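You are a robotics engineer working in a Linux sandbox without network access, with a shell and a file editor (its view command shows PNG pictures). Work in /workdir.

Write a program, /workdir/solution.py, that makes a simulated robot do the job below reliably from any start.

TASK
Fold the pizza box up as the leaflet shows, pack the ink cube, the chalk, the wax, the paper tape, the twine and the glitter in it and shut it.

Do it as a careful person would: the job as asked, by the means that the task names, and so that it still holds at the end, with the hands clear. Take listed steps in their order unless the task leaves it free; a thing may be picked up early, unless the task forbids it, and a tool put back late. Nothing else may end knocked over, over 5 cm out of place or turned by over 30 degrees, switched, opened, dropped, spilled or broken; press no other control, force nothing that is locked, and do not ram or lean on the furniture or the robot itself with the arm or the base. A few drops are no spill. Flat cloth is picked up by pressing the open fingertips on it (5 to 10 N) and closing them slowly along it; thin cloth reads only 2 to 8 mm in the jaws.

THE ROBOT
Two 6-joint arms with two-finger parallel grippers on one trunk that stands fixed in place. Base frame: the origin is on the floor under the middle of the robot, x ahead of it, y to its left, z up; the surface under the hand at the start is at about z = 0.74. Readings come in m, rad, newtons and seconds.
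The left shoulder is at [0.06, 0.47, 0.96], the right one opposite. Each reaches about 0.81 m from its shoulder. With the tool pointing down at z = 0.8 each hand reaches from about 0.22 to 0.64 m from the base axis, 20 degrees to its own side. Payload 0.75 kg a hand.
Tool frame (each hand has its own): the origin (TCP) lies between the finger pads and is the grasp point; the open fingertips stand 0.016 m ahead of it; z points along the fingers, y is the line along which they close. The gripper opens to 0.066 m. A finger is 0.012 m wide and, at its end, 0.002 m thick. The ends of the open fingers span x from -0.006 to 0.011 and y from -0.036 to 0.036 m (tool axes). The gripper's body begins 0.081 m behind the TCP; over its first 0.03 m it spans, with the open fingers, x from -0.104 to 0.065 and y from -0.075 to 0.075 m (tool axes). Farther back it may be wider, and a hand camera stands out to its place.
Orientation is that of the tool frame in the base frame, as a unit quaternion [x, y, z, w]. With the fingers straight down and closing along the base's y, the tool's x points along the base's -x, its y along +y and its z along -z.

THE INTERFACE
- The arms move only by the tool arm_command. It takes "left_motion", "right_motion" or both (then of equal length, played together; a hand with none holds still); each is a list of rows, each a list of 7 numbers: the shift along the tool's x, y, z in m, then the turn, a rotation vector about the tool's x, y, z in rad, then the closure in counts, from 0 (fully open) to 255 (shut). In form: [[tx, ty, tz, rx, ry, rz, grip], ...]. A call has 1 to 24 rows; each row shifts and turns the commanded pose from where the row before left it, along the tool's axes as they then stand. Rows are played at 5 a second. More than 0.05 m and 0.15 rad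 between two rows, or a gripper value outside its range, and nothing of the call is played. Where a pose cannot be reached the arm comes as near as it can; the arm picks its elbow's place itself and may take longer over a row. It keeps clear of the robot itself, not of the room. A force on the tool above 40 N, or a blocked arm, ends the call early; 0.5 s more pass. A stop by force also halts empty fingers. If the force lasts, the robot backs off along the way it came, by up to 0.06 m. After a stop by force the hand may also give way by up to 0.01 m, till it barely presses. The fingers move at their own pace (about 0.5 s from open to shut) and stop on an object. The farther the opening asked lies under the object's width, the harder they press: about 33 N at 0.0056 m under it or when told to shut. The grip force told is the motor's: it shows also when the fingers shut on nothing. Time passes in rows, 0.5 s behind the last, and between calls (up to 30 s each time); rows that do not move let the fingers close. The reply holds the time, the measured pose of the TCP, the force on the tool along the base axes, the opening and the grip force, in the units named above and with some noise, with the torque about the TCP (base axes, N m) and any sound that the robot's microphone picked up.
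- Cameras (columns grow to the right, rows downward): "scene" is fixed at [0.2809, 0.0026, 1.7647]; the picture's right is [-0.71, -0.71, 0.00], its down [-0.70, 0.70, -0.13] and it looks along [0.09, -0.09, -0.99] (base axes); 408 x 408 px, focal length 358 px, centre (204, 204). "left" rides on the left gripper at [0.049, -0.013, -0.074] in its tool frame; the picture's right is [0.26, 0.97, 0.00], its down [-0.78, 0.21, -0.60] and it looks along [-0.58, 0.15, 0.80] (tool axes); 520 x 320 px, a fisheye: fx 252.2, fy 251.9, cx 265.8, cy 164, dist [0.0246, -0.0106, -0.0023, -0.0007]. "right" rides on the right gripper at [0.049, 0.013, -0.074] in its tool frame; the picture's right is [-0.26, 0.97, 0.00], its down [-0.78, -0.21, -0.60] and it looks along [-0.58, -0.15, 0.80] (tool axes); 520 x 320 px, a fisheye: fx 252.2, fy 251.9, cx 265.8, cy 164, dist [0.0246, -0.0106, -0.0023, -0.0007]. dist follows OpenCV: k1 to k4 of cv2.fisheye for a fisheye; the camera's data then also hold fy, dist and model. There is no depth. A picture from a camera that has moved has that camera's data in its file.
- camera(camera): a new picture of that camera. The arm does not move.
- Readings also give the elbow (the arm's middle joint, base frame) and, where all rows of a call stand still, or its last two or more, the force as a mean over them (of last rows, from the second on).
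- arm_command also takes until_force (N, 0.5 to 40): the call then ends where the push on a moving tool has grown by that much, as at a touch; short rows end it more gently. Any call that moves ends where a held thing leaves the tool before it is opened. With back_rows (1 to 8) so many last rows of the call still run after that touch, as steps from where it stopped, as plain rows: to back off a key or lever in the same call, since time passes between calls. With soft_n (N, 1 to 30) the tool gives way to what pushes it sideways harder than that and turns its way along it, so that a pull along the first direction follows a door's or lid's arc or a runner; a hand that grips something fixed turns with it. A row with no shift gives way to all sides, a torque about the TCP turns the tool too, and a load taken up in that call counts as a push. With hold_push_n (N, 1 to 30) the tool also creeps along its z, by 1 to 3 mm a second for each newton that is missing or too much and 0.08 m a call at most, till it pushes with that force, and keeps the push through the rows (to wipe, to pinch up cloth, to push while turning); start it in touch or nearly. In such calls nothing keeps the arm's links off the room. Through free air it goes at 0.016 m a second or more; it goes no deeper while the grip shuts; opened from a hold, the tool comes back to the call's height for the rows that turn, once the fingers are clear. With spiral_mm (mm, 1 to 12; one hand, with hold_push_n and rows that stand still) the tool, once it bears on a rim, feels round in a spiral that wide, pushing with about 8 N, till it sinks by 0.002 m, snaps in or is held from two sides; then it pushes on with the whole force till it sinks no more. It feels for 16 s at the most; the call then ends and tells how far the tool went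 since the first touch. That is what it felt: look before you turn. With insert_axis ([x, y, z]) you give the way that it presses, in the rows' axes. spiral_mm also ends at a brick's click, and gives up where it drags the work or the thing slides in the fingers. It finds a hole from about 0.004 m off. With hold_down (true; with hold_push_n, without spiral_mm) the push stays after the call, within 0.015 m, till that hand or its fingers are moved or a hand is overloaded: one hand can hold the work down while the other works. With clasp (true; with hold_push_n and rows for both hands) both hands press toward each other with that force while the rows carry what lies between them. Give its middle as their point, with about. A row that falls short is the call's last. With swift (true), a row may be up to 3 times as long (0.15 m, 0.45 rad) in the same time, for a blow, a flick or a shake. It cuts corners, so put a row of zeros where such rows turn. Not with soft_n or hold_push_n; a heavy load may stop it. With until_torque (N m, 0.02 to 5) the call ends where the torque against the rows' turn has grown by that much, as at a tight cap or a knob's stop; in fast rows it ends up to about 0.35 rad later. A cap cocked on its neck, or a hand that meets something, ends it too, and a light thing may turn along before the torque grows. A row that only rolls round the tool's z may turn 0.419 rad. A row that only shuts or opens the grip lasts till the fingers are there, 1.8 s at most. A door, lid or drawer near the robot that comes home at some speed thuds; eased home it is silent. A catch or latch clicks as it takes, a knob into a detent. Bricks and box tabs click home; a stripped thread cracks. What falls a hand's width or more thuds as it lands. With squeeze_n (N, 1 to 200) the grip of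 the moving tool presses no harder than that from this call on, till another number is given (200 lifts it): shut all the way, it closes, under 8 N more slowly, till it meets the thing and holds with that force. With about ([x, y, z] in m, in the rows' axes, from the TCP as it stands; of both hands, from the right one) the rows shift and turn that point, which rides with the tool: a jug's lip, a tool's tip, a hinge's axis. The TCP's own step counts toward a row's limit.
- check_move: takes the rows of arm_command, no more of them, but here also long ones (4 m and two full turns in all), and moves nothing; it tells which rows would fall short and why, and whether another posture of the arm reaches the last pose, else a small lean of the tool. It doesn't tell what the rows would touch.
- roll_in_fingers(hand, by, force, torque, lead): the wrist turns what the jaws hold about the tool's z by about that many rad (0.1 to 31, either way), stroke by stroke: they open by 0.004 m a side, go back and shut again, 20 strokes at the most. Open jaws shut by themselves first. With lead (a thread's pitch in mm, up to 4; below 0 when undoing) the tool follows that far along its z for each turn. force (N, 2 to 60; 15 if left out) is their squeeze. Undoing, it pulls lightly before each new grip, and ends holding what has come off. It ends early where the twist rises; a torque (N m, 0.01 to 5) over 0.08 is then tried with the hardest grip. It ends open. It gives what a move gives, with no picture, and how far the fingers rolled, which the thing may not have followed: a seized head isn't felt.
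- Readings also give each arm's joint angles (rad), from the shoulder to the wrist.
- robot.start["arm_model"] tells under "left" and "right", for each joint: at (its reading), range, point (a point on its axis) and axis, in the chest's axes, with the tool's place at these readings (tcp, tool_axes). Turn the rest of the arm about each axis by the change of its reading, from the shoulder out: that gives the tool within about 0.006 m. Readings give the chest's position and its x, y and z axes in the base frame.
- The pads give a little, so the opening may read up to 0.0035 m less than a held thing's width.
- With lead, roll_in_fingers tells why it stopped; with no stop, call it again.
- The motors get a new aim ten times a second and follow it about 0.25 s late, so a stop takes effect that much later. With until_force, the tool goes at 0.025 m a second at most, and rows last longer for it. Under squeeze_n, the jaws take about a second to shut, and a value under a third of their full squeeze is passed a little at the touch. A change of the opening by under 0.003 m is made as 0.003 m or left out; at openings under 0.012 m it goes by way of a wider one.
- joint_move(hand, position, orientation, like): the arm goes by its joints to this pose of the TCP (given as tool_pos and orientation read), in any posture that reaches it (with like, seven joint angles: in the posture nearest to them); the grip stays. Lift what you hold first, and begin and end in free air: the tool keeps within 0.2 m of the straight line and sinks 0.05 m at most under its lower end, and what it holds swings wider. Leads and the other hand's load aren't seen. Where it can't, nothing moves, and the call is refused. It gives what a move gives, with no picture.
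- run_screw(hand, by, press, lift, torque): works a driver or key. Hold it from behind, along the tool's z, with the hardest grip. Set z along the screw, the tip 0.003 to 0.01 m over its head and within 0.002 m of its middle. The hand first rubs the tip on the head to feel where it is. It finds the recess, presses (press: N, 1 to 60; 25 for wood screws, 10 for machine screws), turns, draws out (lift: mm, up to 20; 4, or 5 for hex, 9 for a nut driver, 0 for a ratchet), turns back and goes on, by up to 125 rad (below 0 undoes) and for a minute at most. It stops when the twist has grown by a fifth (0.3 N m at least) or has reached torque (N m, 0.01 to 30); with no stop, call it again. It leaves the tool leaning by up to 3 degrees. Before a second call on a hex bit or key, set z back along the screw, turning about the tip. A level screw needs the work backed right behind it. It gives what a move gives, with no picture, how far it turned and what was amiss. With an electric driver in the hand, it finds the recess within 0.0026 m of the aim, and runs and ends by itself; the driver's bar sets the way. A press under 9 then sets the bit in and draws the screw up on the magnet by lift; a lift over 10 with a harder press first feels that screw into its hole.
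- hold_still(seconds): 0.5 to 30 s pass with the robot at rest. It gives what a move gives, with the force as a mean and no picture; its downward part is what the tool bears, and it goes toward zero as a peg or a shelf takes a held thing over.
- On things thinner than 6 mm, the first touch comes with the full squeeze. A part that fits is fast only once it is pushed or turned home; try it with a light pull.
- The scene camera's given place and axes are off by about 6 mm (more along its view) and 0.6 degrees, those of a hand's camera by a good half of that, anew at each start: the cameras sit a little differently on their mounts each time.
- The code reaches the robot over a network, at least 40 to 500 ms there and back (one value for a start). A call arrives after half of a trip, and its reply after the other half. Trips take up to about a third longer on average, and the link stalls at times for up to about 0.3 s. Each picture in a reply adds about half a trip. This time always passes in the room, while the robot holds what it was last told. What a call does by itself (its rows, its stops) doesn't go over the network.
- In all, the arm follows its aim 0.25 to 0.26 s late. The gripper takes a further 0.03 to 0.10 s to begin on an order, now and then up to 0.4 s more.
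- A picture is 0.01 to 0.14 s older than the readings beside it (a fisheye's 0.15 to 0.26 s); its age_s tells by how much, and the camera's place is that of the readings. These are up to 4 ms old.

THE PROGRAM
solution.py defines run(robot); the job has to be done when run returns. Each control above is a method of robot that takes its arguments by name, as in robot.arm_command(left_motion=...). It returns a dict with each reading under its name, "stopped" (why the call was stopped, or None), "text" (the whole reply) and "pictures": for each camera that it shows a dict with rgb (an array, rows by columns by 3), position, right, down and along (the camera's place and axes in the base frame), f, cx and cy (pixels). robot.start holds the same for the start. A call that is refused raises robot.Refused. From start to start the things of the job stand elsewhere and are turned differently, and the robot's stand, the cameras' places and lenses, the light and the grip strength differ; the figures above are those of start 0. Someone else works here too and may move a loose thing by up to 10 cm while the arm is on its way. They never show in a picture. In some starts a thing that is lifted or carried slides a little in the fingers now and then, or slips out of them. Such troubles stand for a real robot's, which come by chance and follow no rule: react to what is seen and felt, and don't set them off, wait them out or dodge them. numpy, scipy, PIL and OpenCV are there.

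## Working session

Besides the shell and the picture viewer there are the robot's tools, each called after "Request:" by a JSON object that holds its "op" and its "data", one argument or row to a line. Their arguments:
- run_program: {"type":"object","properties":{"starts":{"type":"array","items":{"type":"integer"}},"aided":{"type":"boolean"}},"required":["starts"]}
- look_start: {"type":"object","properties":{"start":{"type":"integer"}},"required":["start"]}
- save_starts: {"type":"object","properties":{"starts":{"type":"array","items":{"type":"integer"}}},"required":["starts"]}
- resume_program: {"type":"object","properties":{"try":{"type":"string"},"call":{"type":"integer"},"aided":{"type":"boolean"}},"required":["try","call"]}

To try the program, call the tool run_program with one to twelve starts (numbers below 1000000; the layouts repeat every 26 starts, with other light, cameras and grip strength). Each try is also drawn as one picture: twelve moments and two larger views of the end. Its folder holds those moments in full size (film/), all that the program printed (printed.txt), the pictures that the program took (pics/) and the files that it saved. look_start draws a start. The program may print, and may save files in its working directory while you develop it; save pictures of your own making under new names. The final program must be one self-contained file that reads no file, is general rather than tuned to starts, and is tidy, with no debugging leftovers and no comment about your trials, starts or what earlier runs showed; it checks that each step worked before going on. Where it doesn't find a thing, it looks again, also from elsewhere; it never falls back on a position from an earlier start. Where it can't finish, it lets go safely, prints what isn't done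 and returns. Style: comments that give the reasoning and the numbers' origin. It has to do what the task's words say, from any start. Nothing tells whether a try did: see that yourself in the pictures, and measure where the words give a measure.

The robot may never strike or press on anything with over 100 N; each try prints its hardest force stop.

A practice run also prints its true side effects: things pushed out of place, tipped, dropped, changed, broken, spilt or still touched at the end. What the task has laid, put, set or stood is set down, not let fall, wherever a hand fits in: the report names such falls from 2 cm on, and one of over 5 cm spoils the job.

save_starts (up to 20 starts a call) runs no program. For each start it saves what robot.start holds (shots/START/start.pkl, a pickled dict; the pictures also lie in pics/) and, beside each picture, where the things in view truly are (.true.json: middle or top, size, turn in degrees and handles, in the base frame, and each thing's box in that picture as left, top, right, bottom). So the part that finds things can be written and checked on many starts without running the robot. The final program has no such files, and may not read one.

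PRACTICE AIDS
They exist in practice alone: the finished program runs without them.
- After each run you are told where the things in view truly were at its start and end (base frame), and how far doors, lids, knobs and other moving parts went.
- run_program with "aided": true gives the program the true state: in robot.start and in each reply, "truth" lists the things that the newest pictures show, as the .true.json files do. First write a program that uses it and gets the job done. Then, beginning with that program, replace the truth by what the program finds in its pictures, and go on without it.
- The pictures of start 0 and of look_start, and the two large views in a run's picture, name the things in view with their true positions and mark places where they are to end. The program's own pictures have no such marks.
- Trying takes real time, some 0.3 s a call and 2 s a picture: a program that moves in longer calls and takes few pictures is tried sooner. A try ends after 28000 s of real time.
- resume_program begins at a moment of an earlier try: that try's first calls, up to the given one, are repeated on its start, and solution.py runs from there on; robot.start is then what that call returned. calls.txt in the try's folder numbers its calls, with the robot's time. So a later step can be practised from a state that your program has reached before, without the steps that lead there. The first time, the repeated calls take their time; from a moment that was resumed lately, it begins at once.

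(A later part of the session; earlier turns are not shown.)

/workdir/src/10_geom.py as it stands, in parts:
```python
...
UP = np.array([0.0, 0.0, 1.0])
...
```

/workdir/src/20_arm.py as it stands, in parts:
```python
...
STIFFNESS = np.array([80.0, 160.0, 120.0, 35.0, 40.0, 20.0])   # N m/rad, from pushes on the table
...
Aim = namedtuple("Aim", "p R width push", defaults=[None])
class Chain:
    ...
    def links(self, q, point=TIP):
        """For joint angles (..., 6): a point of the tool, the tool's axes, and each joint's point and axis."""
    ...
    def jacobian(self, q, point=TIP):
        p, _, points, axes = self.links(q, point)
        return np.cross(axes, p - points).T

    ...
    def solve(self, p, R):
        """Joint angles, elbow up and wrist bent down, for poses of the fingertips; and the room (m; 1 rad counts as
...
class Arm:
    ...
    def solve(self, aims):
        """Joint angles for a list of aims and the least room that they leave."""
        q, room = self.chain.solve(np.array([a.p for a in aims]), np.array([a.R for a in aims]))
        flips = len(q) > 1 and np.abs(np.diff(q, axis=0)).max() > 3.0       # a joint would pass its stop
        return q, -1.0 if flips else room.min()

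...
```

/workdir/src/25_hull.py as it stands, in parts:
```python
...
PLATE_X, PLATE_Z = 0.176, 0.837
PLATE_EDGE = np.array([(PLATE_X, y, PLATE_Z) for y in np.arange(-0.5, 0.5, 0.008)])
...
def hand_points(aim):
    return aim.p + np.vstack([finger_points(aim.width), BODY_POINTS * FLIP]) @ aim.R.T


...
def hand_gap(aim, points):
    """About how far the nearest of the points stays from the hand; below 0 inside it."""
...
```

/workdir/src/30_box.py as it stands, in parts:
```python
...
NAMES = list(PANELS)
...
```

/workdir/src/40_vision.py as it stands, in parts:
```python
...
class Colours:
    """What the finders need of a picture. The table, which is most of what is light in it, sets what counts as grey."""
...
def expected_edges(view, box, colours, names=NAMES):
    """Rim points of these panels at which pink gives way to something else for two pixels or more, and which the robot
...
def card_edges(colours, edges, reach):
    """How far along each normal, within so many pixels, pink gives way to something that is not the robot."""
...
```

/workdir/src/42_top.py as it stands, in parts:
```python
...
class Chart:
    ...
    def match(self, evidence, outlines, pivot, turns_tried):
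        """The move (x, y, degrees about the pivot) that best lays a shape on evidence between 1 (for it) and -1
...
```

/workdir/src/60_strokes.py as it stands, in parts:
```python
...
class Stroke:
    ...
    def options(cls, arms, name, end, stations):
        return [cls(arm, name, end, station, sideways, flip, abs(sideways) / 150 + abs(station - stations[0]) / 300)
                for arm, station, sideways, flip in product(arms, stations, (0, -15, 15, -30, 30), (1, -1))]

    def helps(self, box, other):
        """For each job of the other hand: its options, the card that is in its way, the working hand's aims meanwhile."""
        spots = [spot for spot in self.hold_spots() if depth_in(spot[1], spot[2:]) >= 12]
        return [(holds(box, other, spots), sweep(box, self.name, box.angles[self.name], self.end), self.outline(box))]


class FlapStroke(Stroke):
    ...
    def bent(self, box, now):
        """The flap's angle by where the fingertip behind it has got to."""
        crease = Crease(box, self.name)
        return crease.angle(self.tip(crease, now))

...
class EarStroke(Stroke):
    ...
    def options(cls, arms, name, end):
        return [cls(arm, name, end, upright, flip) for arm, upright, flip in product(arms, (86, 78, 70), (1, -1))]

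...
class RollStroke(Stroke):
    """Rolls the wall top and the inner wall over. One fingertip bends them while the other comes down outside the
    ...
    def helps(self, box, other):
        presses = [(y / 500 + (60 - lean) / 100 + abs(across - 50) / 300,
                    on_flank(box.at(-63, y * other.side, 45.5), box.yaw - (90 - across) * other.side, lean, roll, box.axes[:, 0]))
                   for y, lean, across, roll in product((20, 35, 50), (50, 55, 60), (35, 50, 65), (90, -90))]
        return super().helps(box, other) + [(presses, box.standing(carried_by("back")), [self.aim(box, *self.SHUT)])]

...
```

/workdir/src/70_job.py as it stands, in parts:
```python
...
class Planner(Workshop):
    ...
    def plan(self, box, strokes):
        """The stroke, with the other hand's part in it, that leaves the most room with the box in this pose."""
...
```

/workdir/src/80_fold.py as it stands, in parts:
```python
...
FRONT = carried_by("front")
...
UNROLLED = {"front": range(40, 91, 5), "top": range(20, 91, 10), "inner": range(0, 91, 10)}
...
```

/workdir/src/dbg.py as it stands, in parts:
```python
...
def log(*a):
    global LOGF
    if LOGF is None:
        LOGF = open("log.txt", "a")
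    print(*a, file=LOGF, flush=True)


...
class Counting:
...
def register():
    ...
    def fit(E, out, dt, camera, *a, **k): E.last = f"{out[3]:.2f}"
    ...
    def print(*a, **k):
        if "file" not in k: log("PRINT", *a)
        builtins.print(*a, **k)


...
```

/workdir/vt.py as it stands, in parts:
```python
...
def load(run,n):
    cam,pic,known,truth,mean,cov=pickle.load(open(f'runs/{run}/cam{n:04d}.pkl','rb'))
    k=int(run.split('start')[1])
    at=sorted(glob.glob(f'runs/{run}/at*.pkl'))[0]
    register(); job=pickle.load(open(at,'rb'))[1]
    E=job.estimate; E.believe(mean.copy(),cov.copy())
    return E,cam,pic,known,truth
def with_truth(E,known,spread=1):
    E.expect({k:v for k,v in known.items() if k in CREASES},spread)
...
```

View /workdir/v/a.png

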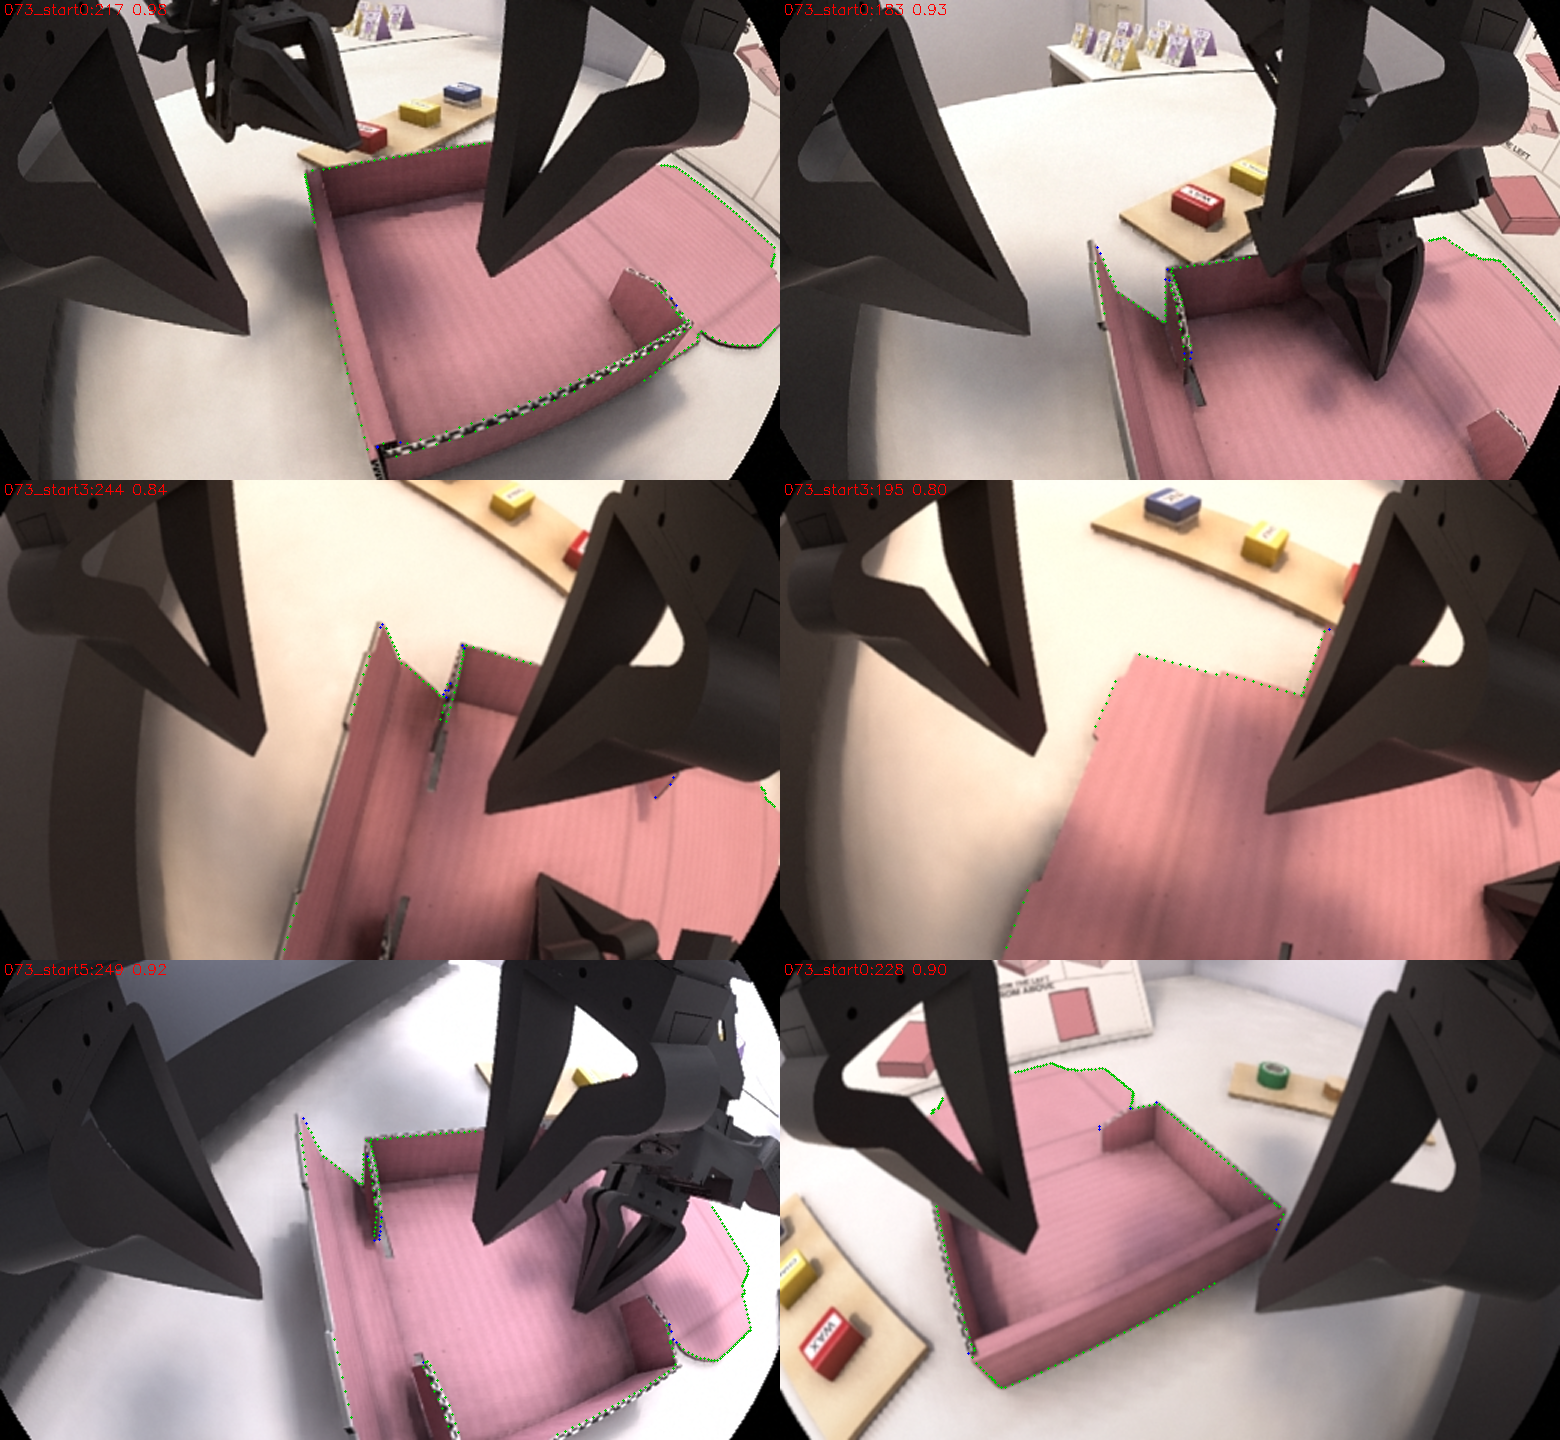

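```bash
cd /workdir; export OMP_NUM_THREADS=1 OPENBLAS_NUM_THREADS=1; cat > t10.py <<'EOF'
from vt import *
import re
cases=[]
for run in sys.argv[1:]:
    for l in open(f'runs/{run}/log.txt'):
        m=re.match(r"\[(\d+)\] look . (\[.+?\]) ",l)
        if m and 'front\'' in m.group(2): cases.append((run,int(m.group(1)),eval(m.group(2))))
for run,n,keys in cases:
    E,cam,pic,known,truth=load(run,n); C=Colours(pic)
    with_truth(E,{k:v for k,v in known.items() if k not in FRONT},2)
    sought=UNROLLED if len(keys)==3 else {"front": range(0, 70, 6), "top": range(0, 70, 8)}
    if len(keys)==3: sought={"front": range(40, 91, 10), "top": range(20, 91, 14), "inner": range(0, 91, 15)}
    mean,cov,view,share=E.fit(cam,pic,C,30,[k for k in NAMES if k not in FRONT])
    box=E.box(mean); states=[dict(zip(sought,a)) for a in product(*sought.values())]; S=[]; t0=time.time()
    for s in states:
        e=expected_edges(view,box.bent(s),C); sh,f=card_edges(C,e,3); own=np.isin(e.panels,[1,2,3])
        S.append([f[own].sum(),(~f[own]).sum(),f.sum(),(~f).sum(), (np.exp(-0.5*(sh/1.5)**2)*f).sum()])
    S=np.array(S,float); out=[]
    for sc in (S[:,0]-S[:,1]/3,S[:,0]-S[:,1],S[:,2]-S[:,3]/3,S[:,2]-S[:,3],S[:,2]-2*S[:,3],2*S[:,4]-S[:,2]-S[:,3]):
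        out.append(tuple(states[sc.argmax()].values()))
    print(run,n,"%.2f"%share,[round(known.get(k,-1)) for k in FRONT],*out,"%.1fms"%((time.time()-t0)/len(states)*1000),flush=True)
EOF
(python3 t10.py 073_start0 073_start5 > /tmp/a.txt &  python3 t10.py 073_start1 073_start3 > /tmp/b.txt; wait); cat /tmp/a.txt /tmp/b.txt
```

```text
073_start0 173 0.95 [2, 1, 1] (0, 8) (0, 8) (0, 8) (0, 8) (0, 8) (0, 8) 4.3ms
073_start0 183 0.95 [50, 21, 4] (30, 56) (30, 56) (30, 56) (30, 56) (30, 56) (30, 56) 4.8ms
073_start0 217 0.98 [89, 89, 90] (90, 20, 90) (90, 90, 30) (90, 76, 75) (90, 90, 45) (90, 90, 90) (90, 90, 90) 6.8ms
073_start0 228 0.98 [89, 89, 90] (90, 48, 45) (40, 20, 0) (90, 76, 15) (90, 76, 15) (90, 76, 15) (90, 76, 15) 6.6ms
073_start0 268 0.96 [89, 88, 90] (90, 48, 45) (90, 48, 45) (90, 62, 30) (90, 62, 30) (90, 62, 30) (90, 76, 30) 6.5ms
073_start0 307 0.94 [89, 88, 91] (90, 48, 45) (90, 48, 45) (90, 48, 45) (90, 48, 45) (90, 62, 30) (90, 76, 15) 6.6ms
073_start0 349 0.95 [89, 92, 87] (90, 48, 45) (90, 48, 45) (90, 62, 30) (80, 48, 60) (80, 48, 60) (90, 90, 0) 6.6ms
073_start5 239 0.96 [0, 6, 1] (0, 0) (0, 8) (0, 0) (0, 8) (0, 8) (0, 8) 5.6ms
073_start5 249 0.92 [52, 19, 2] (30, 64) (54, 16) (30, 64) (54, 16) (54, 16) (24, 64) 6.3ms
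073_start5 287 0.95 [89, 79, 100] (80, 48, 30) (80, 48, 30) (80, 48, 45) (80, 48, 45) (80, 48, 45) (80, 34, 75) 6.4ms
073_start5 323 0.97 [89, 78, 101] (80, 20, 75) (80, 20, 75) (80, 48, 45) (90, 48, 45) (90, 48, 45) (80, 34, 75) 6.5ms
073_start5 358 0.96 [89, 79, 100] (80, 48, 30) (80, 48, 30) (90, 34, 60) (90, 34, 60) (90, 34, 60) (80, 34, 75) 6.3ms
073_start5 395 0.95 [89, 80, 99] (80, 48, 45) (80, 48, 45) (80, 48, 45) (80, 48, 45) (80, 48, 45) (80, 34, 75) 6.5ms
073_start1 187 0.85 [0, 1, 1] (0, 0) (0, 0) (0, 0) (0, 0) (0, 0) (0, 0) 4.7ms
073_start1 197 0.78 [50, 23, 2] (54, 16) (54, 16) (54, 16) (54, 16) (54, 16) (54, 16) 5.4ms
073_start1 232 0.95 [89, 91, 88] (90, 90, 15) (90, 90, 15) (90, 76, 90) (90, 90, 45) (90, 90, 45) (90, 90, 75) 7.1ms
073_start1 244 0.96 [89, 91, 88] (90, 62, 30) (90, 62, 30) (90, 76, 15) (90, 76, 15) (90, 76, 15) (90, 90, 0) 6.6ms
073_start1 285 0.96 [89, 91, 88] (90, 62, 30) (90, 62, 30) (90, 76, 15) (90, 76, 15) (90, 76, 15) (90, 76, 15) 6.9ms
073_start1 327 0.96 [89, 92, 87] (90, 62, 30) (90, 62, 30) (90, 62, 30) (90, 62, 30) (90, 62, 30) (90, 76, 15) 7.2ms
073_start1 369 0.95 [89, 92, 87] (90, 62, 30) (90, 62, 30) (90, 48, 90) (90, 48, 90) (90, 48, 90) (90, 90, 0) 6.8ms
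073_start3 168 0.97 [0, 0, 0] (0, 8) (0, 8) (0, 8) (0, 8) (0, 8) (6, 0) 7.2ms
073_start3 195 0.00 [0, 4, 1] (0, 40) (0, 40) (0, 40) (0, 40) (66, 64) (66, 64) 3.7ms
073_start3 205 0.89 [0, 4, 1] (0, 0) (0, 0) (0, 0) (0, 0) (0, 0) (0, 0) 7.5ms
073_start3 234 0.00 [2, 5, 1] (0, 16) (0, 0) (0, 16) (0, 0) (0, 0) (0, 0) 3.6ms
073_start3 244 0.80 [48, 25, 2] (54, 16) (54, 16) (54, 16) (54, 16) (54, 16) (54, 16) 4.8ms
073_start3 256 0.88 [48, 25, 2] (30, 56) (30, 56) (30, 56) (30, 56) (30, 56) (30, 56) 7.6ms
073_start3 275 0.92 [48, 25, 1] (36, 48) (36, 48) (36, 48) (36, 48) (36, 48) (24, 64) 7.3ms
073_start3 291 0.92 [48, 25, 1] (40, 20, 45) (50, 20, 0) (40, 20, 45) (50, 20, 0) (50, 20, 0) (50, 20, 0) 6.1ms
073_start3 332 0.88 [54, 47, 16] (50, 34, 0) (50, 34, 0) (50, 34, 0) (50, 34, 0) (50, 20, 60) (50, 34, 0) 4.6ms
073_start3 366 0.68 [75, 65, 33] (60, 34, 30) (60, 34, 75) (60, 48, 60) (60, 48, 60) (60, 34, 75) (60, 34, 75) 4.6ms
073_start3 371 0.00 [54, 48, 23] (50, 20, 0) (40, 20, 15) (40, 62, 45) (40, 62, 45) (50, 20, 90) (50, 20, 90) 5.9ms
073_start3 373 0.19 [54, 48, 23] (90, 20, 0) (90, 20, 0) (90, 76, 0) (90, 62, 15) (90, 62, 15) (90, 62, 15) 4.1ms
073_start3 376 0.00 [54, 48, 23] (50, 20, 60) (50, 20, 60) (50, 20, 60) (50, 20, 60) (50, 20, 60) (50, 20, 60) 6.3ms
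073_start3 383 0.97 [54, 48, 23] (50, 62, 15) (50, 76, 0) (50, 62, 15) (50, 76, 0) (50, 76, 0) (50, 20, 60) 7.2ms
```

```bash
cd /workdir; export OMP_NUM_THREADS=1; awk '/\[258\] look/{f=1} f' runs/073_start5/log.txt | cut -c1-230 | head -24; cat > t11.py <<'EOF'
from vt import *
register(); n,W=pickle.load(open('runs/073_start5/at0249.pkl','rb'))
p=W.plan(W.box,RollStroke.options(W.arms)); a=p.helps[1][1]; arm=W.hands.left
q=arm.solve([a])[0][0]-arm.offset
for f in (0,10,20,24):
    c=q+arm.chain.jacobian(q).T@(f*(0.2*W.box.axes[:,0]-UP))/STIFFNESS
    pp,R,J,_=arm.chain.links(c); aim=Aim(pp,R,0.0); hp=hand_points(aim)
    print(f,(pp-a.p)*1000,hand_gap(aim,PLATE_EDGE)*1000,np.max(hp[:,::2]-[PLATE_X,PLATE_Z],1).min()*1000,J[[2,4]]*1000,R[:,0],R[:,2])
EOF
python3 t11.py; grep -h " hold " runs/073_*/log.txt | awk '{print $0}' | cut -c1-90 | head -60
```

```text
[258] look r [] True 0.97 err [ 6.9 -1.6  0.1] front=52/31 top=19/54 s+=81/87 fe+=85/86 be+=86/86 fe-=86/86
      [259] roll_front r [-123.  -48.   53.] lag [ 1.  2. -0.] F [0. 1. 4.] o 0 | front=52 top=19 s+=81 fe+=85 be+=86 fe-=86 [ 6.9 -2.6  0.1]
      [260] roll_front r [-78. -51.  64.] lag [ 2. -1. -2.] F [ 9.  8. -6.] o 2 l [ 9. 33.  3.] lag [-1.  3. -1.] F [ 10. -11.  17.] o 0 | front=79 top=22 inner=2 s+=81 fe+=87 be+=86 fe-=87 [ 6.9 -2.6  0.1]
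      [261] roll_front r [-67. -51.  51.] lag [ 0. -1. -3.] F [-0. -1.  6.] o 44 l [ 9. 33.  3.] lag [-1.  3. -0.] F [ 6. -5. 19.] o 0 | front=93 top=43 inner=10 s+=81 fe+=108 be+=86 fe-=108 [ 6.9 -2.6 -0.9]
      [262] roll_front r [-64. -50.  44.] lag [-0. -0. -4.] F [-6. -8.  8.] o 44 l [ 9. 33.  3.] lag [-1.  3. -0.] F [ 4. -4. 19.] o 0 | front=93 top=58 inner=10 s+=81 fe+=109 be+=86 fe-=108 [ 6.9 -2.6 -0.9]
      [263] roll_front r [-61. -50.  39.] lag [-1.  0. -3.] F [-7. -9. 12.] o 46 l [10. 34.  3.] lag [-0.  4. -1.] F [ 7. -6. 20.] o 0 | front=93 top=60 inner=20 s+=81 fe+=111 be+=86 s-=81 fe-=109 [ 6.9 -3.6 -0.9]
      [264] roll_front r [-59. -49.  36.] lag [0. 1. 1.] F [ -7. -10.  18.] o 43 l [10. 34.  3.] lag [-0.  4. -1.] F [ 4. -6. 21.] o 0 | front=93 top=57 inner=34 s+=82 fe+=110 be+=86 s-=82 fe-=108 [ 6.9 -4.6 -0.9]
      [265] roll_front r [-57. -49.  35.] lag [2. 1. 5.] F [-6. -8. 20.] o 41 l [10. 34.  3.] lag [-0.  4. -1.] F [ 1. -5. 19.] o 0 | front=92 top=57 inner=38 s+=83 fe+=110 be+=86 s-=83 fe-=108 [ 6.9 -4.6 -0.9]
      [266] roll_front r [-56. -49.  37.] lag [ 4.  1. 10.] F [-8. -9. 20.] o 36 l [10. 34.  3.] lag [-0.  4. -1.] F [ 1. -4. 20.] o 0 | front=92 top=56 inner=42 s+=84 fe+=109 be+=86 s-=84 fe-=107 [ 6.9 -4.6 -0.9]
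      [267] roll_front r [-54. -49.  38.] lag [ 7.  1. 13.] F [-6. -6. 19.] o 31 l [10. 35.  3.] lag [-0.  4. -1.] F [ 3. -5. 20.] o 0 | front=92 top=55 inner=48 s+=85 fe+=108 be+=86 s-=85 fe-=106 [ 6.9 -4.6 -0.9]
      [268] roll_front r [-61. -50.  23.] lag [ 4. -0.  4.] F [-3. -2.  7.] o 18 l [10. 35.  3.] lag [-0.  5. -1.] F [ 7. -7. 19.] o 0 | front=88 top=71 inner=88 s+=87 be+=86 s-=87 fe-=89 [ 6.9 -4.6 -0.9]
      [269] let_go l [26. 54. 59.] lag [-1.  2.  2.] F [ 7. -7. -7.] o 0 | front=88 top=71 inner=94 s+=87 be+=86 s-=87 fe-=89 [ 5.9 -5.6 -0.9]
      [271] travel l [-48.  17.  67.] lag [-4. -0.  3.] F [-2. 11.  4.] o 0 | front=90 top=70 inner=110 s+=88 fe+=90 s-=88 fe-=90 be-=86 [ 3.9 -6.6 -0.9]
      [272] latch l [-47.  18.  46.] lag [-3.  1.  3.] F [-3. 10.  5.] o 0 | front=90 top=70 inner=110 s+=88 fe+=90 s-=88 fe-=90 be-=86 [ 3.9 -6.6 -0.9]
      [273] latch l [-47.  18.  44.] lag [-4.  1.  0.] F [-2.  4. 11.] o 0 | front=90 top=70 inner=110 s+=88 fe+=90 s-=88 fe-=90 be-=86 [ 3.9 -6.6 -0.9]
      [274] latch l [-47.  18.  43.] lag [-3.  1. -1.] F [-2.  5. 22.] o 0 | front=90 top=78 inner=102 s+=88 fe+=90 s-=88 fe-=90 be-=86 [ 3.9 -6.6 -0.9]
   !! call 275 heard click, click
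   !! call 275 left hand out of reach, approached as far as the arm can: row 1 (row 1: the arm would meet the robot's body; short by 0.005 m and 0.017 rad)
PRINT roll the front wall over and lock it: the move was stopped: out of reach
[275] WITHDRAW 
      [276] withdraw l [-46.  18.  42.] lag [ 0.  0. -0.] F [-2. -1. 25.] o 0 | front=90 top=80 inner=100 s+=88 fe+=90 s-=88 fe-=90 be-=86 [ 3.9 -6.6 -0.9]
      [277] withdraw l [-45.  45.  61.] lag [ 14.  16. -38.] F [  2. -12.  -8.] o 0 | front=90 top=80 inner=100 s+=88 fe+=90 s-=88 fe-=90 be-=86 [  6.9 -10.6   0.1]
      [278] withdraw r [-61. -45.  20.] lag [ 1. -1. -1.] F [-8. -7.  2.] o 21 | front=89 top=79 inner=100 s+=88 fe+=90 s-=88 fe-=90 be-=86 [  6.9 -10.6   0.1]
      [279] withdraw r [-61. -50.  84.] lag [ 2. -1. -1.] F [ 0.  1. -6.] o 21 | front=89 top=79 inner=100 s+=88 fe+=90 be+=86 s-=88 fe-=90 [  6.9 -10.6   0.1]
0 [0.6 0.1 8.4] 14.609591256642636 14.754960493979619 [[ 117.   210.2 1111.1]
 [ 164.2   -4.7  907.2]] [-0.  1. -0.] [ 0.8  0.  -0.5]
10 [ -0.8  18.3 -21.1] -0.8617137180788603 4.549945698501423 [[ 121.6  206.2 1102.1]
 [ 169.1    3.6  886. ]] [-0.1  1.   0. ] [ 0.8  0.1 -0.6]
20 [ -3.2  38.  -49.3] -15.544984425888707 -8.068498467207586 [[ 126.3  202.6 1093. ]
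 [ 173.4   12.9  865.4]] [-0.1  1.   0. ] [ 0.8  0.1 -0.6]
24 [ -4.5  46.2 -60.2] -21.05786109937461 -7.79088343488335 [[ 128.2  201.2 1089.3]
 [ 175.1   16.9  857.3]] [-0.1  1.   0.1] [ 0.8  0.1 -0.6]
      [29] hold r [  1. -25.   7.] lag [1. 3. 0.] F [ 1.  2. 30.] o 0 |  [-5.5 -1.6  0.3]
      [58] hold l [-26.   7.   8.] lag [-1. -1.  1.] F [ 1. -0. 30.] o 0 | s+=82 fe+=-7 be
      [87] hold r [ -2. -32.   3.] lag [-2.  3. -1.] F [-1. -1. 27.] o 0 | s+=82 s-=81 fe-
      [103] hold r [ -0. -34.   3.] lag [-0.  1. -1.] F [ 4.  2. 26.] o 0 | s+=82 fe+=86 s
      [118] hold l [-1.  5.  3.] lag [-1. -0. -2.] F [ 2.  0. 28.] o 0 | s+=82 fe+=86 be+=
      [134] hold l [0. 4. 3.] lag [ 0. -1. -1.] F [ 2. -2. 26.] o 0 | s+=82 fe+=86 be+=85 
      [158] hold l [46. 13.  3.] lag [-0. -2. -1.] F [ 8. -6. 25.] o 0 | s+=81 fe+=85 be+=
      [189] hold l [36. 28.  3.] lag [ 1. -2. -1.] F [ 4. -4. 22.] o 0 | front=50 top=21 s
      [231] hold l [10. 27.  5.] lag [-1. -3. -0.] F [ 2. -1. 25.] o 0 | front=89 top=89 i
      [271] hold l [37. 27.  5.] lag [ 2. -3. -0.] F [ 9. -7. 29.] o 0 | front=89 top=88 i
      [310] hold l [11. 30.  5.] lag [ 1. -0. -0.] F [ 7. -5. 26.] o 0 | front=89 top=88 i
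      [352] hold l [10. 29.  6.] lag [ 0. -1.  0.] F [-2.  0. 27.] o 0 | front=89 top=92 i
      [30] hold l [-1. 28.  7.] lag [-1. -0.  1.] F [-3.  4. 37.] o 0 |  [0.5 2.2 0.2]
      [73] hold r [-1. -8.  7.] lag [-1.  0.  1.] F [-2. -5. 35.] o 0 | s-=80 fe-=-6 be-=-
      [101] hold l [ 1. 33.  3.] lag [ 1. -2. -1.] F [ 2. -2. 27.] o 0 | s+=82 fe+=-6 be+=
      [117] hold l [ 1. 33.  3.] lag [ 1. -2. -1.] F [ 2. -1. 32.] o 0 | s+=82 fe+=-6 be+=
      [131] hold r [ -1. -37.   3.] lag [-1. -2. -0.] F [ 1. -2. 31.] o 0 | s+=82 s-=82 fe
      [147] hold r [-1. -5.  4.] lag [-1.  0. -1.] F [-4. -4. 35.] o 0 | s+=82 fe+=86 s-=8
      [172] hold l [48. 17.  5.] lag [ 2. -3. -1.] F [ 6. -2. 31.] o 0 | s+=82 fe+=86 be+=
      [203] hold l [36. -2.  2.] lag [ 1. -2. -2.] F [-2.  2. 31.] o 0 | front=50 top=23 s
      [247] hold l [37. -3.  3.] lag [ 2. -3. -1.] F [-2.  2. 31.] o 0 | front=89 top=91 i
      [288] hold l [35. -1.  3.] lag [-0. -1. -1.] F [ 3. -2. 27.] o 0 | front=89 top=91 i
      [330] hold l [37. -1.  3.] lag [ 2. -2. -1.] F [10. -6. 27.] o 0 | front=89 top=92 i
      [372] hold l [11. 30.  5.] lag [ 1.  0. -0.] F [ 1. -0. 29.] o 0 | front=89 top=92 i
      [29] hold r [  0. -28.   7.] lag [1. 1. 1.] F [-3. -1. 34.] o 0 |  [-2.6 -0.6  0.3]
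      [59] hold l [-2.  7.  7.] lag [-2. -1.  1.] F [ 1. -1. 26.] o 0 | s+=81 fe+=-3 be+=-
      [87] hold r [  0. -34.   3.] lag [ 0.  1. -1.] F [-2. -2. 26.] o 0 | s+=81 s-=78 [-1
      [103] hold r [ -1. -35.   3.] lag [-1.  0. -1.] F [ 4.  2. 26.] o 0 | s+=81 fe+=86 s
      [128] hold l [24. 33.  6.] lag [-1. -2.  0.] F [-4.  3. 28.] o 0 | s+=65 fe+=86 be+=
      [144] hold l [-2. 33.  3.] lag [-2. -2. -1.] F [-5.  5. 28.] o 0 | s+=65 fe+=86 be+=
      [182] hold r [42.  1.  4.] lag [-4.  0. -2.] F [ 1.  2. 24.] o 0 | s+=61 be+=84 s-=7
      [221] hold r [ 6. -5.  5.] lag [ 0. -0. -2.] F [-0. -3. 31.] o 0 | s+=61 fe+=86 be+=
      [260] hold r [ 5. -3.  5.] lag [-1.  2. -1.] F [-3. -2. 29.] o 0 | front=48 top=25 s
      [278] hold r [  8. -29.   0.] lag [-2.  1. -3.] F [ 2. -0. 27.] o 0 | front=48 top=2
      [294] hold r [ 10. -29.   0.] lag [ 0.  1. -4.] F [ 2.  1. 23.] o 0 | front=48 top=2
      [335] hold r [  9. -30.   2.] lag [-1.  0. -2.] F [ 4.  3. 23.] o 0 | front=54 top=4
      [396] hold r [33. 29.  2.] lag [-2. -1. -5.] F [ 2.  2. 26.] o 0 | front=54 inner=23
      [29] hold l [21. 26.  7.] lag [ 1. -2.  1.] F [-0.  2. 33.] o 0 |  [ 6.3 -3.6  0.1]
      [68] hold r [ 0. -8.  7.] lag [0. 0. 0.] F [-6. -9. 37.] o 0 | s-=81 [ 5.6 -2.8 -0.8
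      [89] hold r [ 1. -8.  7.] lag [0. 0. 1.] F [-5. -7. 39.] o 0 | s-=81 [ 6.4 -3.1 -0.2
      [137] hold r [  1. -26.   7.] lag [1. 2. 0.] F [ 2.  1. 31.] o 0 | s+=44 s-=80 [ 6. 
      [155] hold l [0. 5. 4.] lag [ 0.  0. -1.] F [-2. -1. 29.] o 0 | s+=91 fe+=-40 be+=-4
      [171] hold l [-1.  5.  4.] lag [-1.  0. -1.] F [-1.  3. 30.] o 0 | s+=91 fe+=-40 be+
      [186] hold r [-1. -4.  3.] lag [-1.  1. -1.] F [-3. -2. 29.] o 0 | s+=91 be+=-40 s-=
      [202] hold r [ -2. -33.   4.] lag [-2.  2.  0.] F [ 2.  0. 30.] o 0 | s+=91 fe+=85 s
      [225] hold l [ 45. -34.   3.] lag [-1.  1. -1.] F [ 1.  0. 29.] o 0 | s+=86 be+=86 s
      [255] hold l [ 9. 32.  3.] lag [-1.  2. -1.] F [ 5. -6. 25.] o 0 | front=52 top=19 s
      [291] hold l [11. 30.  5.] lag [ 1. -0.  1.] F [ 4. -2. 28.] o 0 | front=89 top=79 i
      [327] hold l [10. 29.  5.] lag [ 0. -1.  1.] F [-1.  3. 33.] o 0 | front=89 top=78 i
      [362] hold l [12. -1.  8.] lag [ 2. -1.  2.] F [ 1.  2. 35.] o 0 | front=89 top=79 i
      [399] hold l [10. -1.  8.] lag [-0. -1.  2.] F [-0.  1. 32.] o 0 | front=89 top=80 i
```

```bash
cd /workdir && ls && wc -l src/*.py && cat src/10_geom.py src/20_arm.py
```

```text
__pycache__
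an1.py
an2.py
an3.py
an4.py
an5.py
an6.py
an7.py
boxm.py
cam0.py
dry.py
ex
fake.py
fits.pkl
kin.py
last.sh
lay.py
lib0.py
mk.sh
mont.py
old
pics
runs
shots
solution.py
src
src_old
start0
t1.py
t10.py
t11.py
t2.py
t3.py
t4.py
t5.py
t6.py
t7.py
t8.py
t9.py
t_ik.py
t_lay.py
t_plan.py
v
vt.py
    82 src/10_geom.py
   151 src/20_arm.py
   127 src/25_hull.py
   185 src/30_box.py
   140 src/40_vision.py
   149 src/42_top.py
   138 src/45_estimate.py
    98 src/50_hands.py
   313 src/60_strokes.py
   350 src/70_job.py
   223 src/80_fold.py
   161 src/85_pack.py
    90 src/90_run.py
   202 src/dbg.py
  2409 total
from collections import namedtuple
from contextlib import suppress
from functools import lru_cache, partial
from itertools import product

import cv2
import numpy as np
from scipy.spatial.transform import Rotation

MM = 0.001
UP = np.array([0.0, 0.0, 1.0])
TABLE_Z = 0.74                       # from the robot's description


class Failed(Exception):
    """A step could not be done."""


class NoRoom(Failed):
    """No way was found that keeps the hands clear."""


class Slipped(Failed):
    """What the fingers held has left them."""


# ---------------------------------------------------------------- geometry

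def turn(v):
    """Rotation matrix of a rotation vector."""
    angle = np.sqrt(v[0] * v[0] + v[1] * v[1] + v[2] * v[2])
    return turns(np.asarray(v) / angle, angle) if angle > 1e-12 else np.eye(3)


def turns(axis, angles):
    """Rotation matrices about one unit axis."""
    k = np.array([[0, -axis[2], axis[1]], [axis[2], 0, -axis[0]], [-axis[1], axis[0], 0]])
    angles = np.asarray(angles)[..., None, None]
    return np.eye(3) + np.sin(angles) * k + (1 - np.cos(angles)) * (k @ k)


def turn_of(R):
    return Rotation.from_matrix(R).as_rotvec()


def about(axis, degrees):
    return turns(axis, np.radians(degrees))


def unit(v):
    return np.asarray(v, float) / np.linalg.norm(v)


def wrap(angle, period=360.0):
    return (angle + period / 2) % period - period / 2


def bearing(v):
    """Compass direction of a vector: degrees from the base's x toward its y."""
    return np.degrees(np.arctan2(v[1], v[0]))


def toward(degrees):
    return np.array([np.cos(np.radians(degrees)), np.sin(np.radians(degrees)), 0.0])


def attitude(heading, lean, back):
    """Tool axes for fingers that lean `lean` degrees from straight down, tips toward the compass direction
    `heading`. Stood upright again, the tool's back (-x, the side away from the camera) would face `back`."""
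    return about(toward(heading - 90), lean) @ about(UP, back) @ np.diag([-1.0, 1.0, -1.0])


def line_of(a, b, step):
    """Points from a to b, at most a step apart."""
    return np.linspace(a, b, int(np.linalg.norm(np.subtract(b, a)) / step) + 2)


def block(low, high, step):
    """Points on the faces of an axis-aligned block."""
    ticks = [np.linspace(a, b, int(np.ceil((b - a) / step)) + 1) for a, b in zip(low, high)]
    points = np.stack(np.meshgrid(*ticks), -1).reshape(-1, 3)
    return points[((points == low) | (points == high)).any(1)]


# ---------------------------------------------------------------- arms

TIP = np.array([3.5, 0.0, 16.0]) * MM    # middle of the fingertips' edge in the tool frame
OPEN = 0.066
JOINTS = [0, 1, 3, 4, 5, 6]              # the third of the seven readings is a joint that does not exist
# The servo stops short of its aim by its friction and hangs below it by the arm's weight. Both were fitted to steps
# in free air: rad, and rad for each N m of weight, with three masses (kg) at the elbow, the wrist and the gripper.
MASSES = np.array([0.6, 0.8, 1.0])
FRICTION = np.array([2.4, 2.5, 4.0, 3.4, 4.0, 3.3]) * 1e-3
FRICTION_BY_WEIGHT = np.array([0.0, 1.2, 0.8, 0.0, 0.0, 0.0]) * 1e-3
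SAG_BY_WEIGHT = np.array([0.0, 2.1, 1.65, 0.0, 0.0, 0.0]) * 1e-3
STIFFNESS = np.array([80.0, 160.0, 120.0, 35.0, 40.0, 20.0])   # N m/rad, from pushes on the table

# Where the middle of the fingertips is to be, the tool's axes, the opening, and the force (N) to push with there.
Aim = namedtuple("Aim", "p R width push", defaults=[None])


class Chain:
    """Kinematics of one arm, from the model that the robot gives: a turret, two links and a ball wrist."""

    def __init__(self, model, chest, chest_axes):
        frame = np.array(chest_axes).T
        self.low, self.high = np.array(model["range"])[JOINTS].T
        self.points = np.array(model["point"])[JOINTS] @ frame.T + chest
        self.axes = np.array([frame @ unit(a) for a in np.array(model["axis"])[JOINTS]])
        self.tcp = frame @ model["tcp"] + chest
        self.tool = frame @ Rotation.from_matrix(np.array(model["tool_axes"]).T).as_matrix()
        self.tcp, self.tool, self.points, self.axes = self.links(-np.array(model["at"])[JOINTS], np.zeros(3))
        self.shoulder, elbow, wrist = self.points[[1, 2, 4]]
        self.wrist_in_tool = self.tool.T @ (wrist - self.tcp) - TIP
        self.down = -np.sign(self.axes[0, 2]) * self.axes[0]
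        self.ahead = np.cross(self.down, self.axes[1])
        # The two links as complex numbers in the arm's plane: real part outward, imaginary part downward.
        plane = self.ahead + 1j * self.down
        self.upper, self.fore = (elbow - self.shoulder) @ plane, (wrist - elbow) @ plane
        self.span = abs(self.upper) + abs(self.fore) - 0.008       # the robot will not stretch the arm fully

    def links(self, q, point=TIP):
        """For joint angles (..., 6): a point of the tool, the tool's axes, and each joint's point and axis."""
        R, t, points, axes = np.broadcast_to(np.eye(3), q.shape[:-1] + (3, 3)), 0.0, [], []
        for i in range(6):
            points.append(R @ self.points[i] + t)
            axes.append(R @ self.axes[i])
            R = R @ turns(self.axes[i], q[..., i])
            t = points[i] - R @ self.points[i]
        tool = R @ self.tool
        return R @ self.tcp + t + tool @ point, tool, np.stack(points, -2), np.stack(axes, -2)

    def jacobian(self, q, point=TIP):
        p, _, points, axes = self.links(q, point)
        return np.cross(axes, p - points).T

    def weight(self, q):
        """The torque of the arm's own weight on each joint."""
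        p, R, points, axes = self.links(q)
        masses = np.array([points[2], points[4], p - 0.14 * R[:, 2]])
        carried = np.arange(6) < np.array([[2], [4], [6]])
        return -9.8 * MASSES @ (np.cross(axes, masses[:, None] - points)[..., 2] * carried)

    def solve(self, p, R):
        """Joint angles, elbow up and wrist bent down, for poses of the fingertips; and the room (m; 1 rad counts as
        0.1 m) that is left to the arm's reach, its joint limits and the straight wrist."""
        wrist = p + R @ self.wrist_in_tool - self.shoulder
        ahead, aside = wrist @ self.ahead, wrist @ np.cross(self.axes[0], self.ahead)
        target = np.hypot(ahead, aside) + 1j * (wrist @ self.down)
        a, b = abs(self.upper), abs(self.fore)
        bend = np.arccos(np.clip((abs(target) ** 2 - a * a - b * b) / (2 * a * b), -1, 1))
        q1, q3 = np.arctan2(aside, ahead), bend - np.angle(self.fore / self.upper)
        q2 = np.angle(target / (self.upper + self.fore * np.exp(1j * q3)))
        arm = turns(self.axes[0], q1) @ turns(self.axes[1], q2 + q3)
        basis = np.array([np.cross(self.axes[4], self.axes[3]), self.axes[4], self.axes[3]])
        M = basis @ np.swapaxes(arm, -1, -2) @ R @ self.tool.T @ basis.T
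        q = np.stack([q1, q2, q3, np.arctan2(M[..., 1, 2], M[..., 0, 2]), np.arccos(np.clip(M[..., 2, 2], -1, 1)),
                      np.arctan2(M[..., 2, 1], -M[..., 2, 0]) * np.sign(self.axes[5] @ self.axes[3])], -1)
        limits = np.minimum(np.minimum(q - self.low, self.high - q).min(-1) - 0.12, q[..., 4] - 0.2)
        return q, np.minimum(self.span - abs(target), 0.1 * limits)


class Arm:
    """One arm. Poses are those of the fingertips, as they truly lie."""

    def __init__(self, name, start):
        self.name = name
        self.side, self.mark = (1, "+") if name == "left" else (-1, "-")
        self.chain = Chain(start["arm_model"][name], start["chest position"], start["chest axes"])
        self.offset = np.zeros(6)              # true joint angles minus their readings
        self.width = OPEN
        self.read(start)
        self.restart(self.q)

    def restart(self, q):
        self.wanted = q.copy()                 # the readings that the last aim asks for
        self.way = np.zeros(6)                 # which way each joint last moved
        self.command = self.drive(None)        # joint angles of the pose that the robot was last told
        self.in_step = False                   # whether those are known exactly

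    def drive(self, push):
        """The command that holds the wanted angles against weight and friction and pushes with a force."""
        weight = self.chain.weight(self.wanted)
        command = self.wanted - SAG_BY_WEIGHT * weight + self.way * (FRICTION + FRICTION_BY_WEIGHT * np.abs(weight))
        return command if push is None else command + self.chain.jacobian(self.wanted).T @ push / STIFFNESS

    def read(self, reply):
        q = np.array(reply[self.name + "_joint angles"])[JOINTS]
        # The joint readings are rounded to 1 mrad; the position reading is finer.
        at, J = self.chain.links(q, np.zeros(3))[0], self.chain.jacobian(q, np.zeros(3))
        self.q = q + J.T @ np.linalg.solve(J @ J.T + 0.02 * np.eye(3), reply[self.name + "_tool_pos"] - at)
        self.opening = reply[self.name + "_opening"]
        self.force = np.array(reply[self.name + "_wrist_force"])

    @property
    def now(self):
        return Aim(*self.chain.links(self.q + self.offset)[:2], self.opening)

    @property
    def goal(self):
        return Aim(*self.chain.links(self.wanted + self.offset)[:2], self.width)

    def solve(self, aims):
        """Joint angles for a list of aims and the least room that they leave."""
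        q, room = self.chain.solve(np.array([a.p for a in aims]), np.array([a.R for a in aims]))
        flips = len(q) > 1 and np.abs(np.diff(q, axis=0)).max() > 3.0       # a joint would pass its stop
        return q, -1.0 if flips else room.min()

    def commands(self, aims):
        """Joint commands and openings that make the soft joints follow the aims and push as they ask."""
        if aims[0].p is None:                  # stay, and only change the push
            return [(self.drive(aim.push), aim.width) for aim in aims]
        postures, room = self.solve(aims)
        if room < -0.007:
            raise Failed(f"the {self.name} hand cannot reach {np.round(aims[-1].p, 3)}")
        there, out = self.wanted, []
        for q, aim in zip(postures, aims):
            self.wanted, self.width = q - self.offset, aim.width
            moves = np.abs(self.wanted - there) > 0.001
            self.way = np.where(moves, np.sign(self.wanted - there), self.way)
            there = np.where(moves, self.wanted, there)
            out.append((self.drive(aim.push), aim.width))
        return out

    def step(self, command):
        """The shift and turn, in the tool's axes, from the last command to this one."""
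        p, R, _, _ = self.chain.links(np.array([self.command, command]), np.zeros(3))
        return R[0].T @ (p[1] - p[0]), turn_of(R[0].T @ R[1])

    def row(self, command, width):
        shift, rotation = self.step(command)
        self.command = command
        return [*map(float, shift), *map(float, rotation), int(round(255 * np.clip(1 - width / OPEN, 0, 1)))]
```

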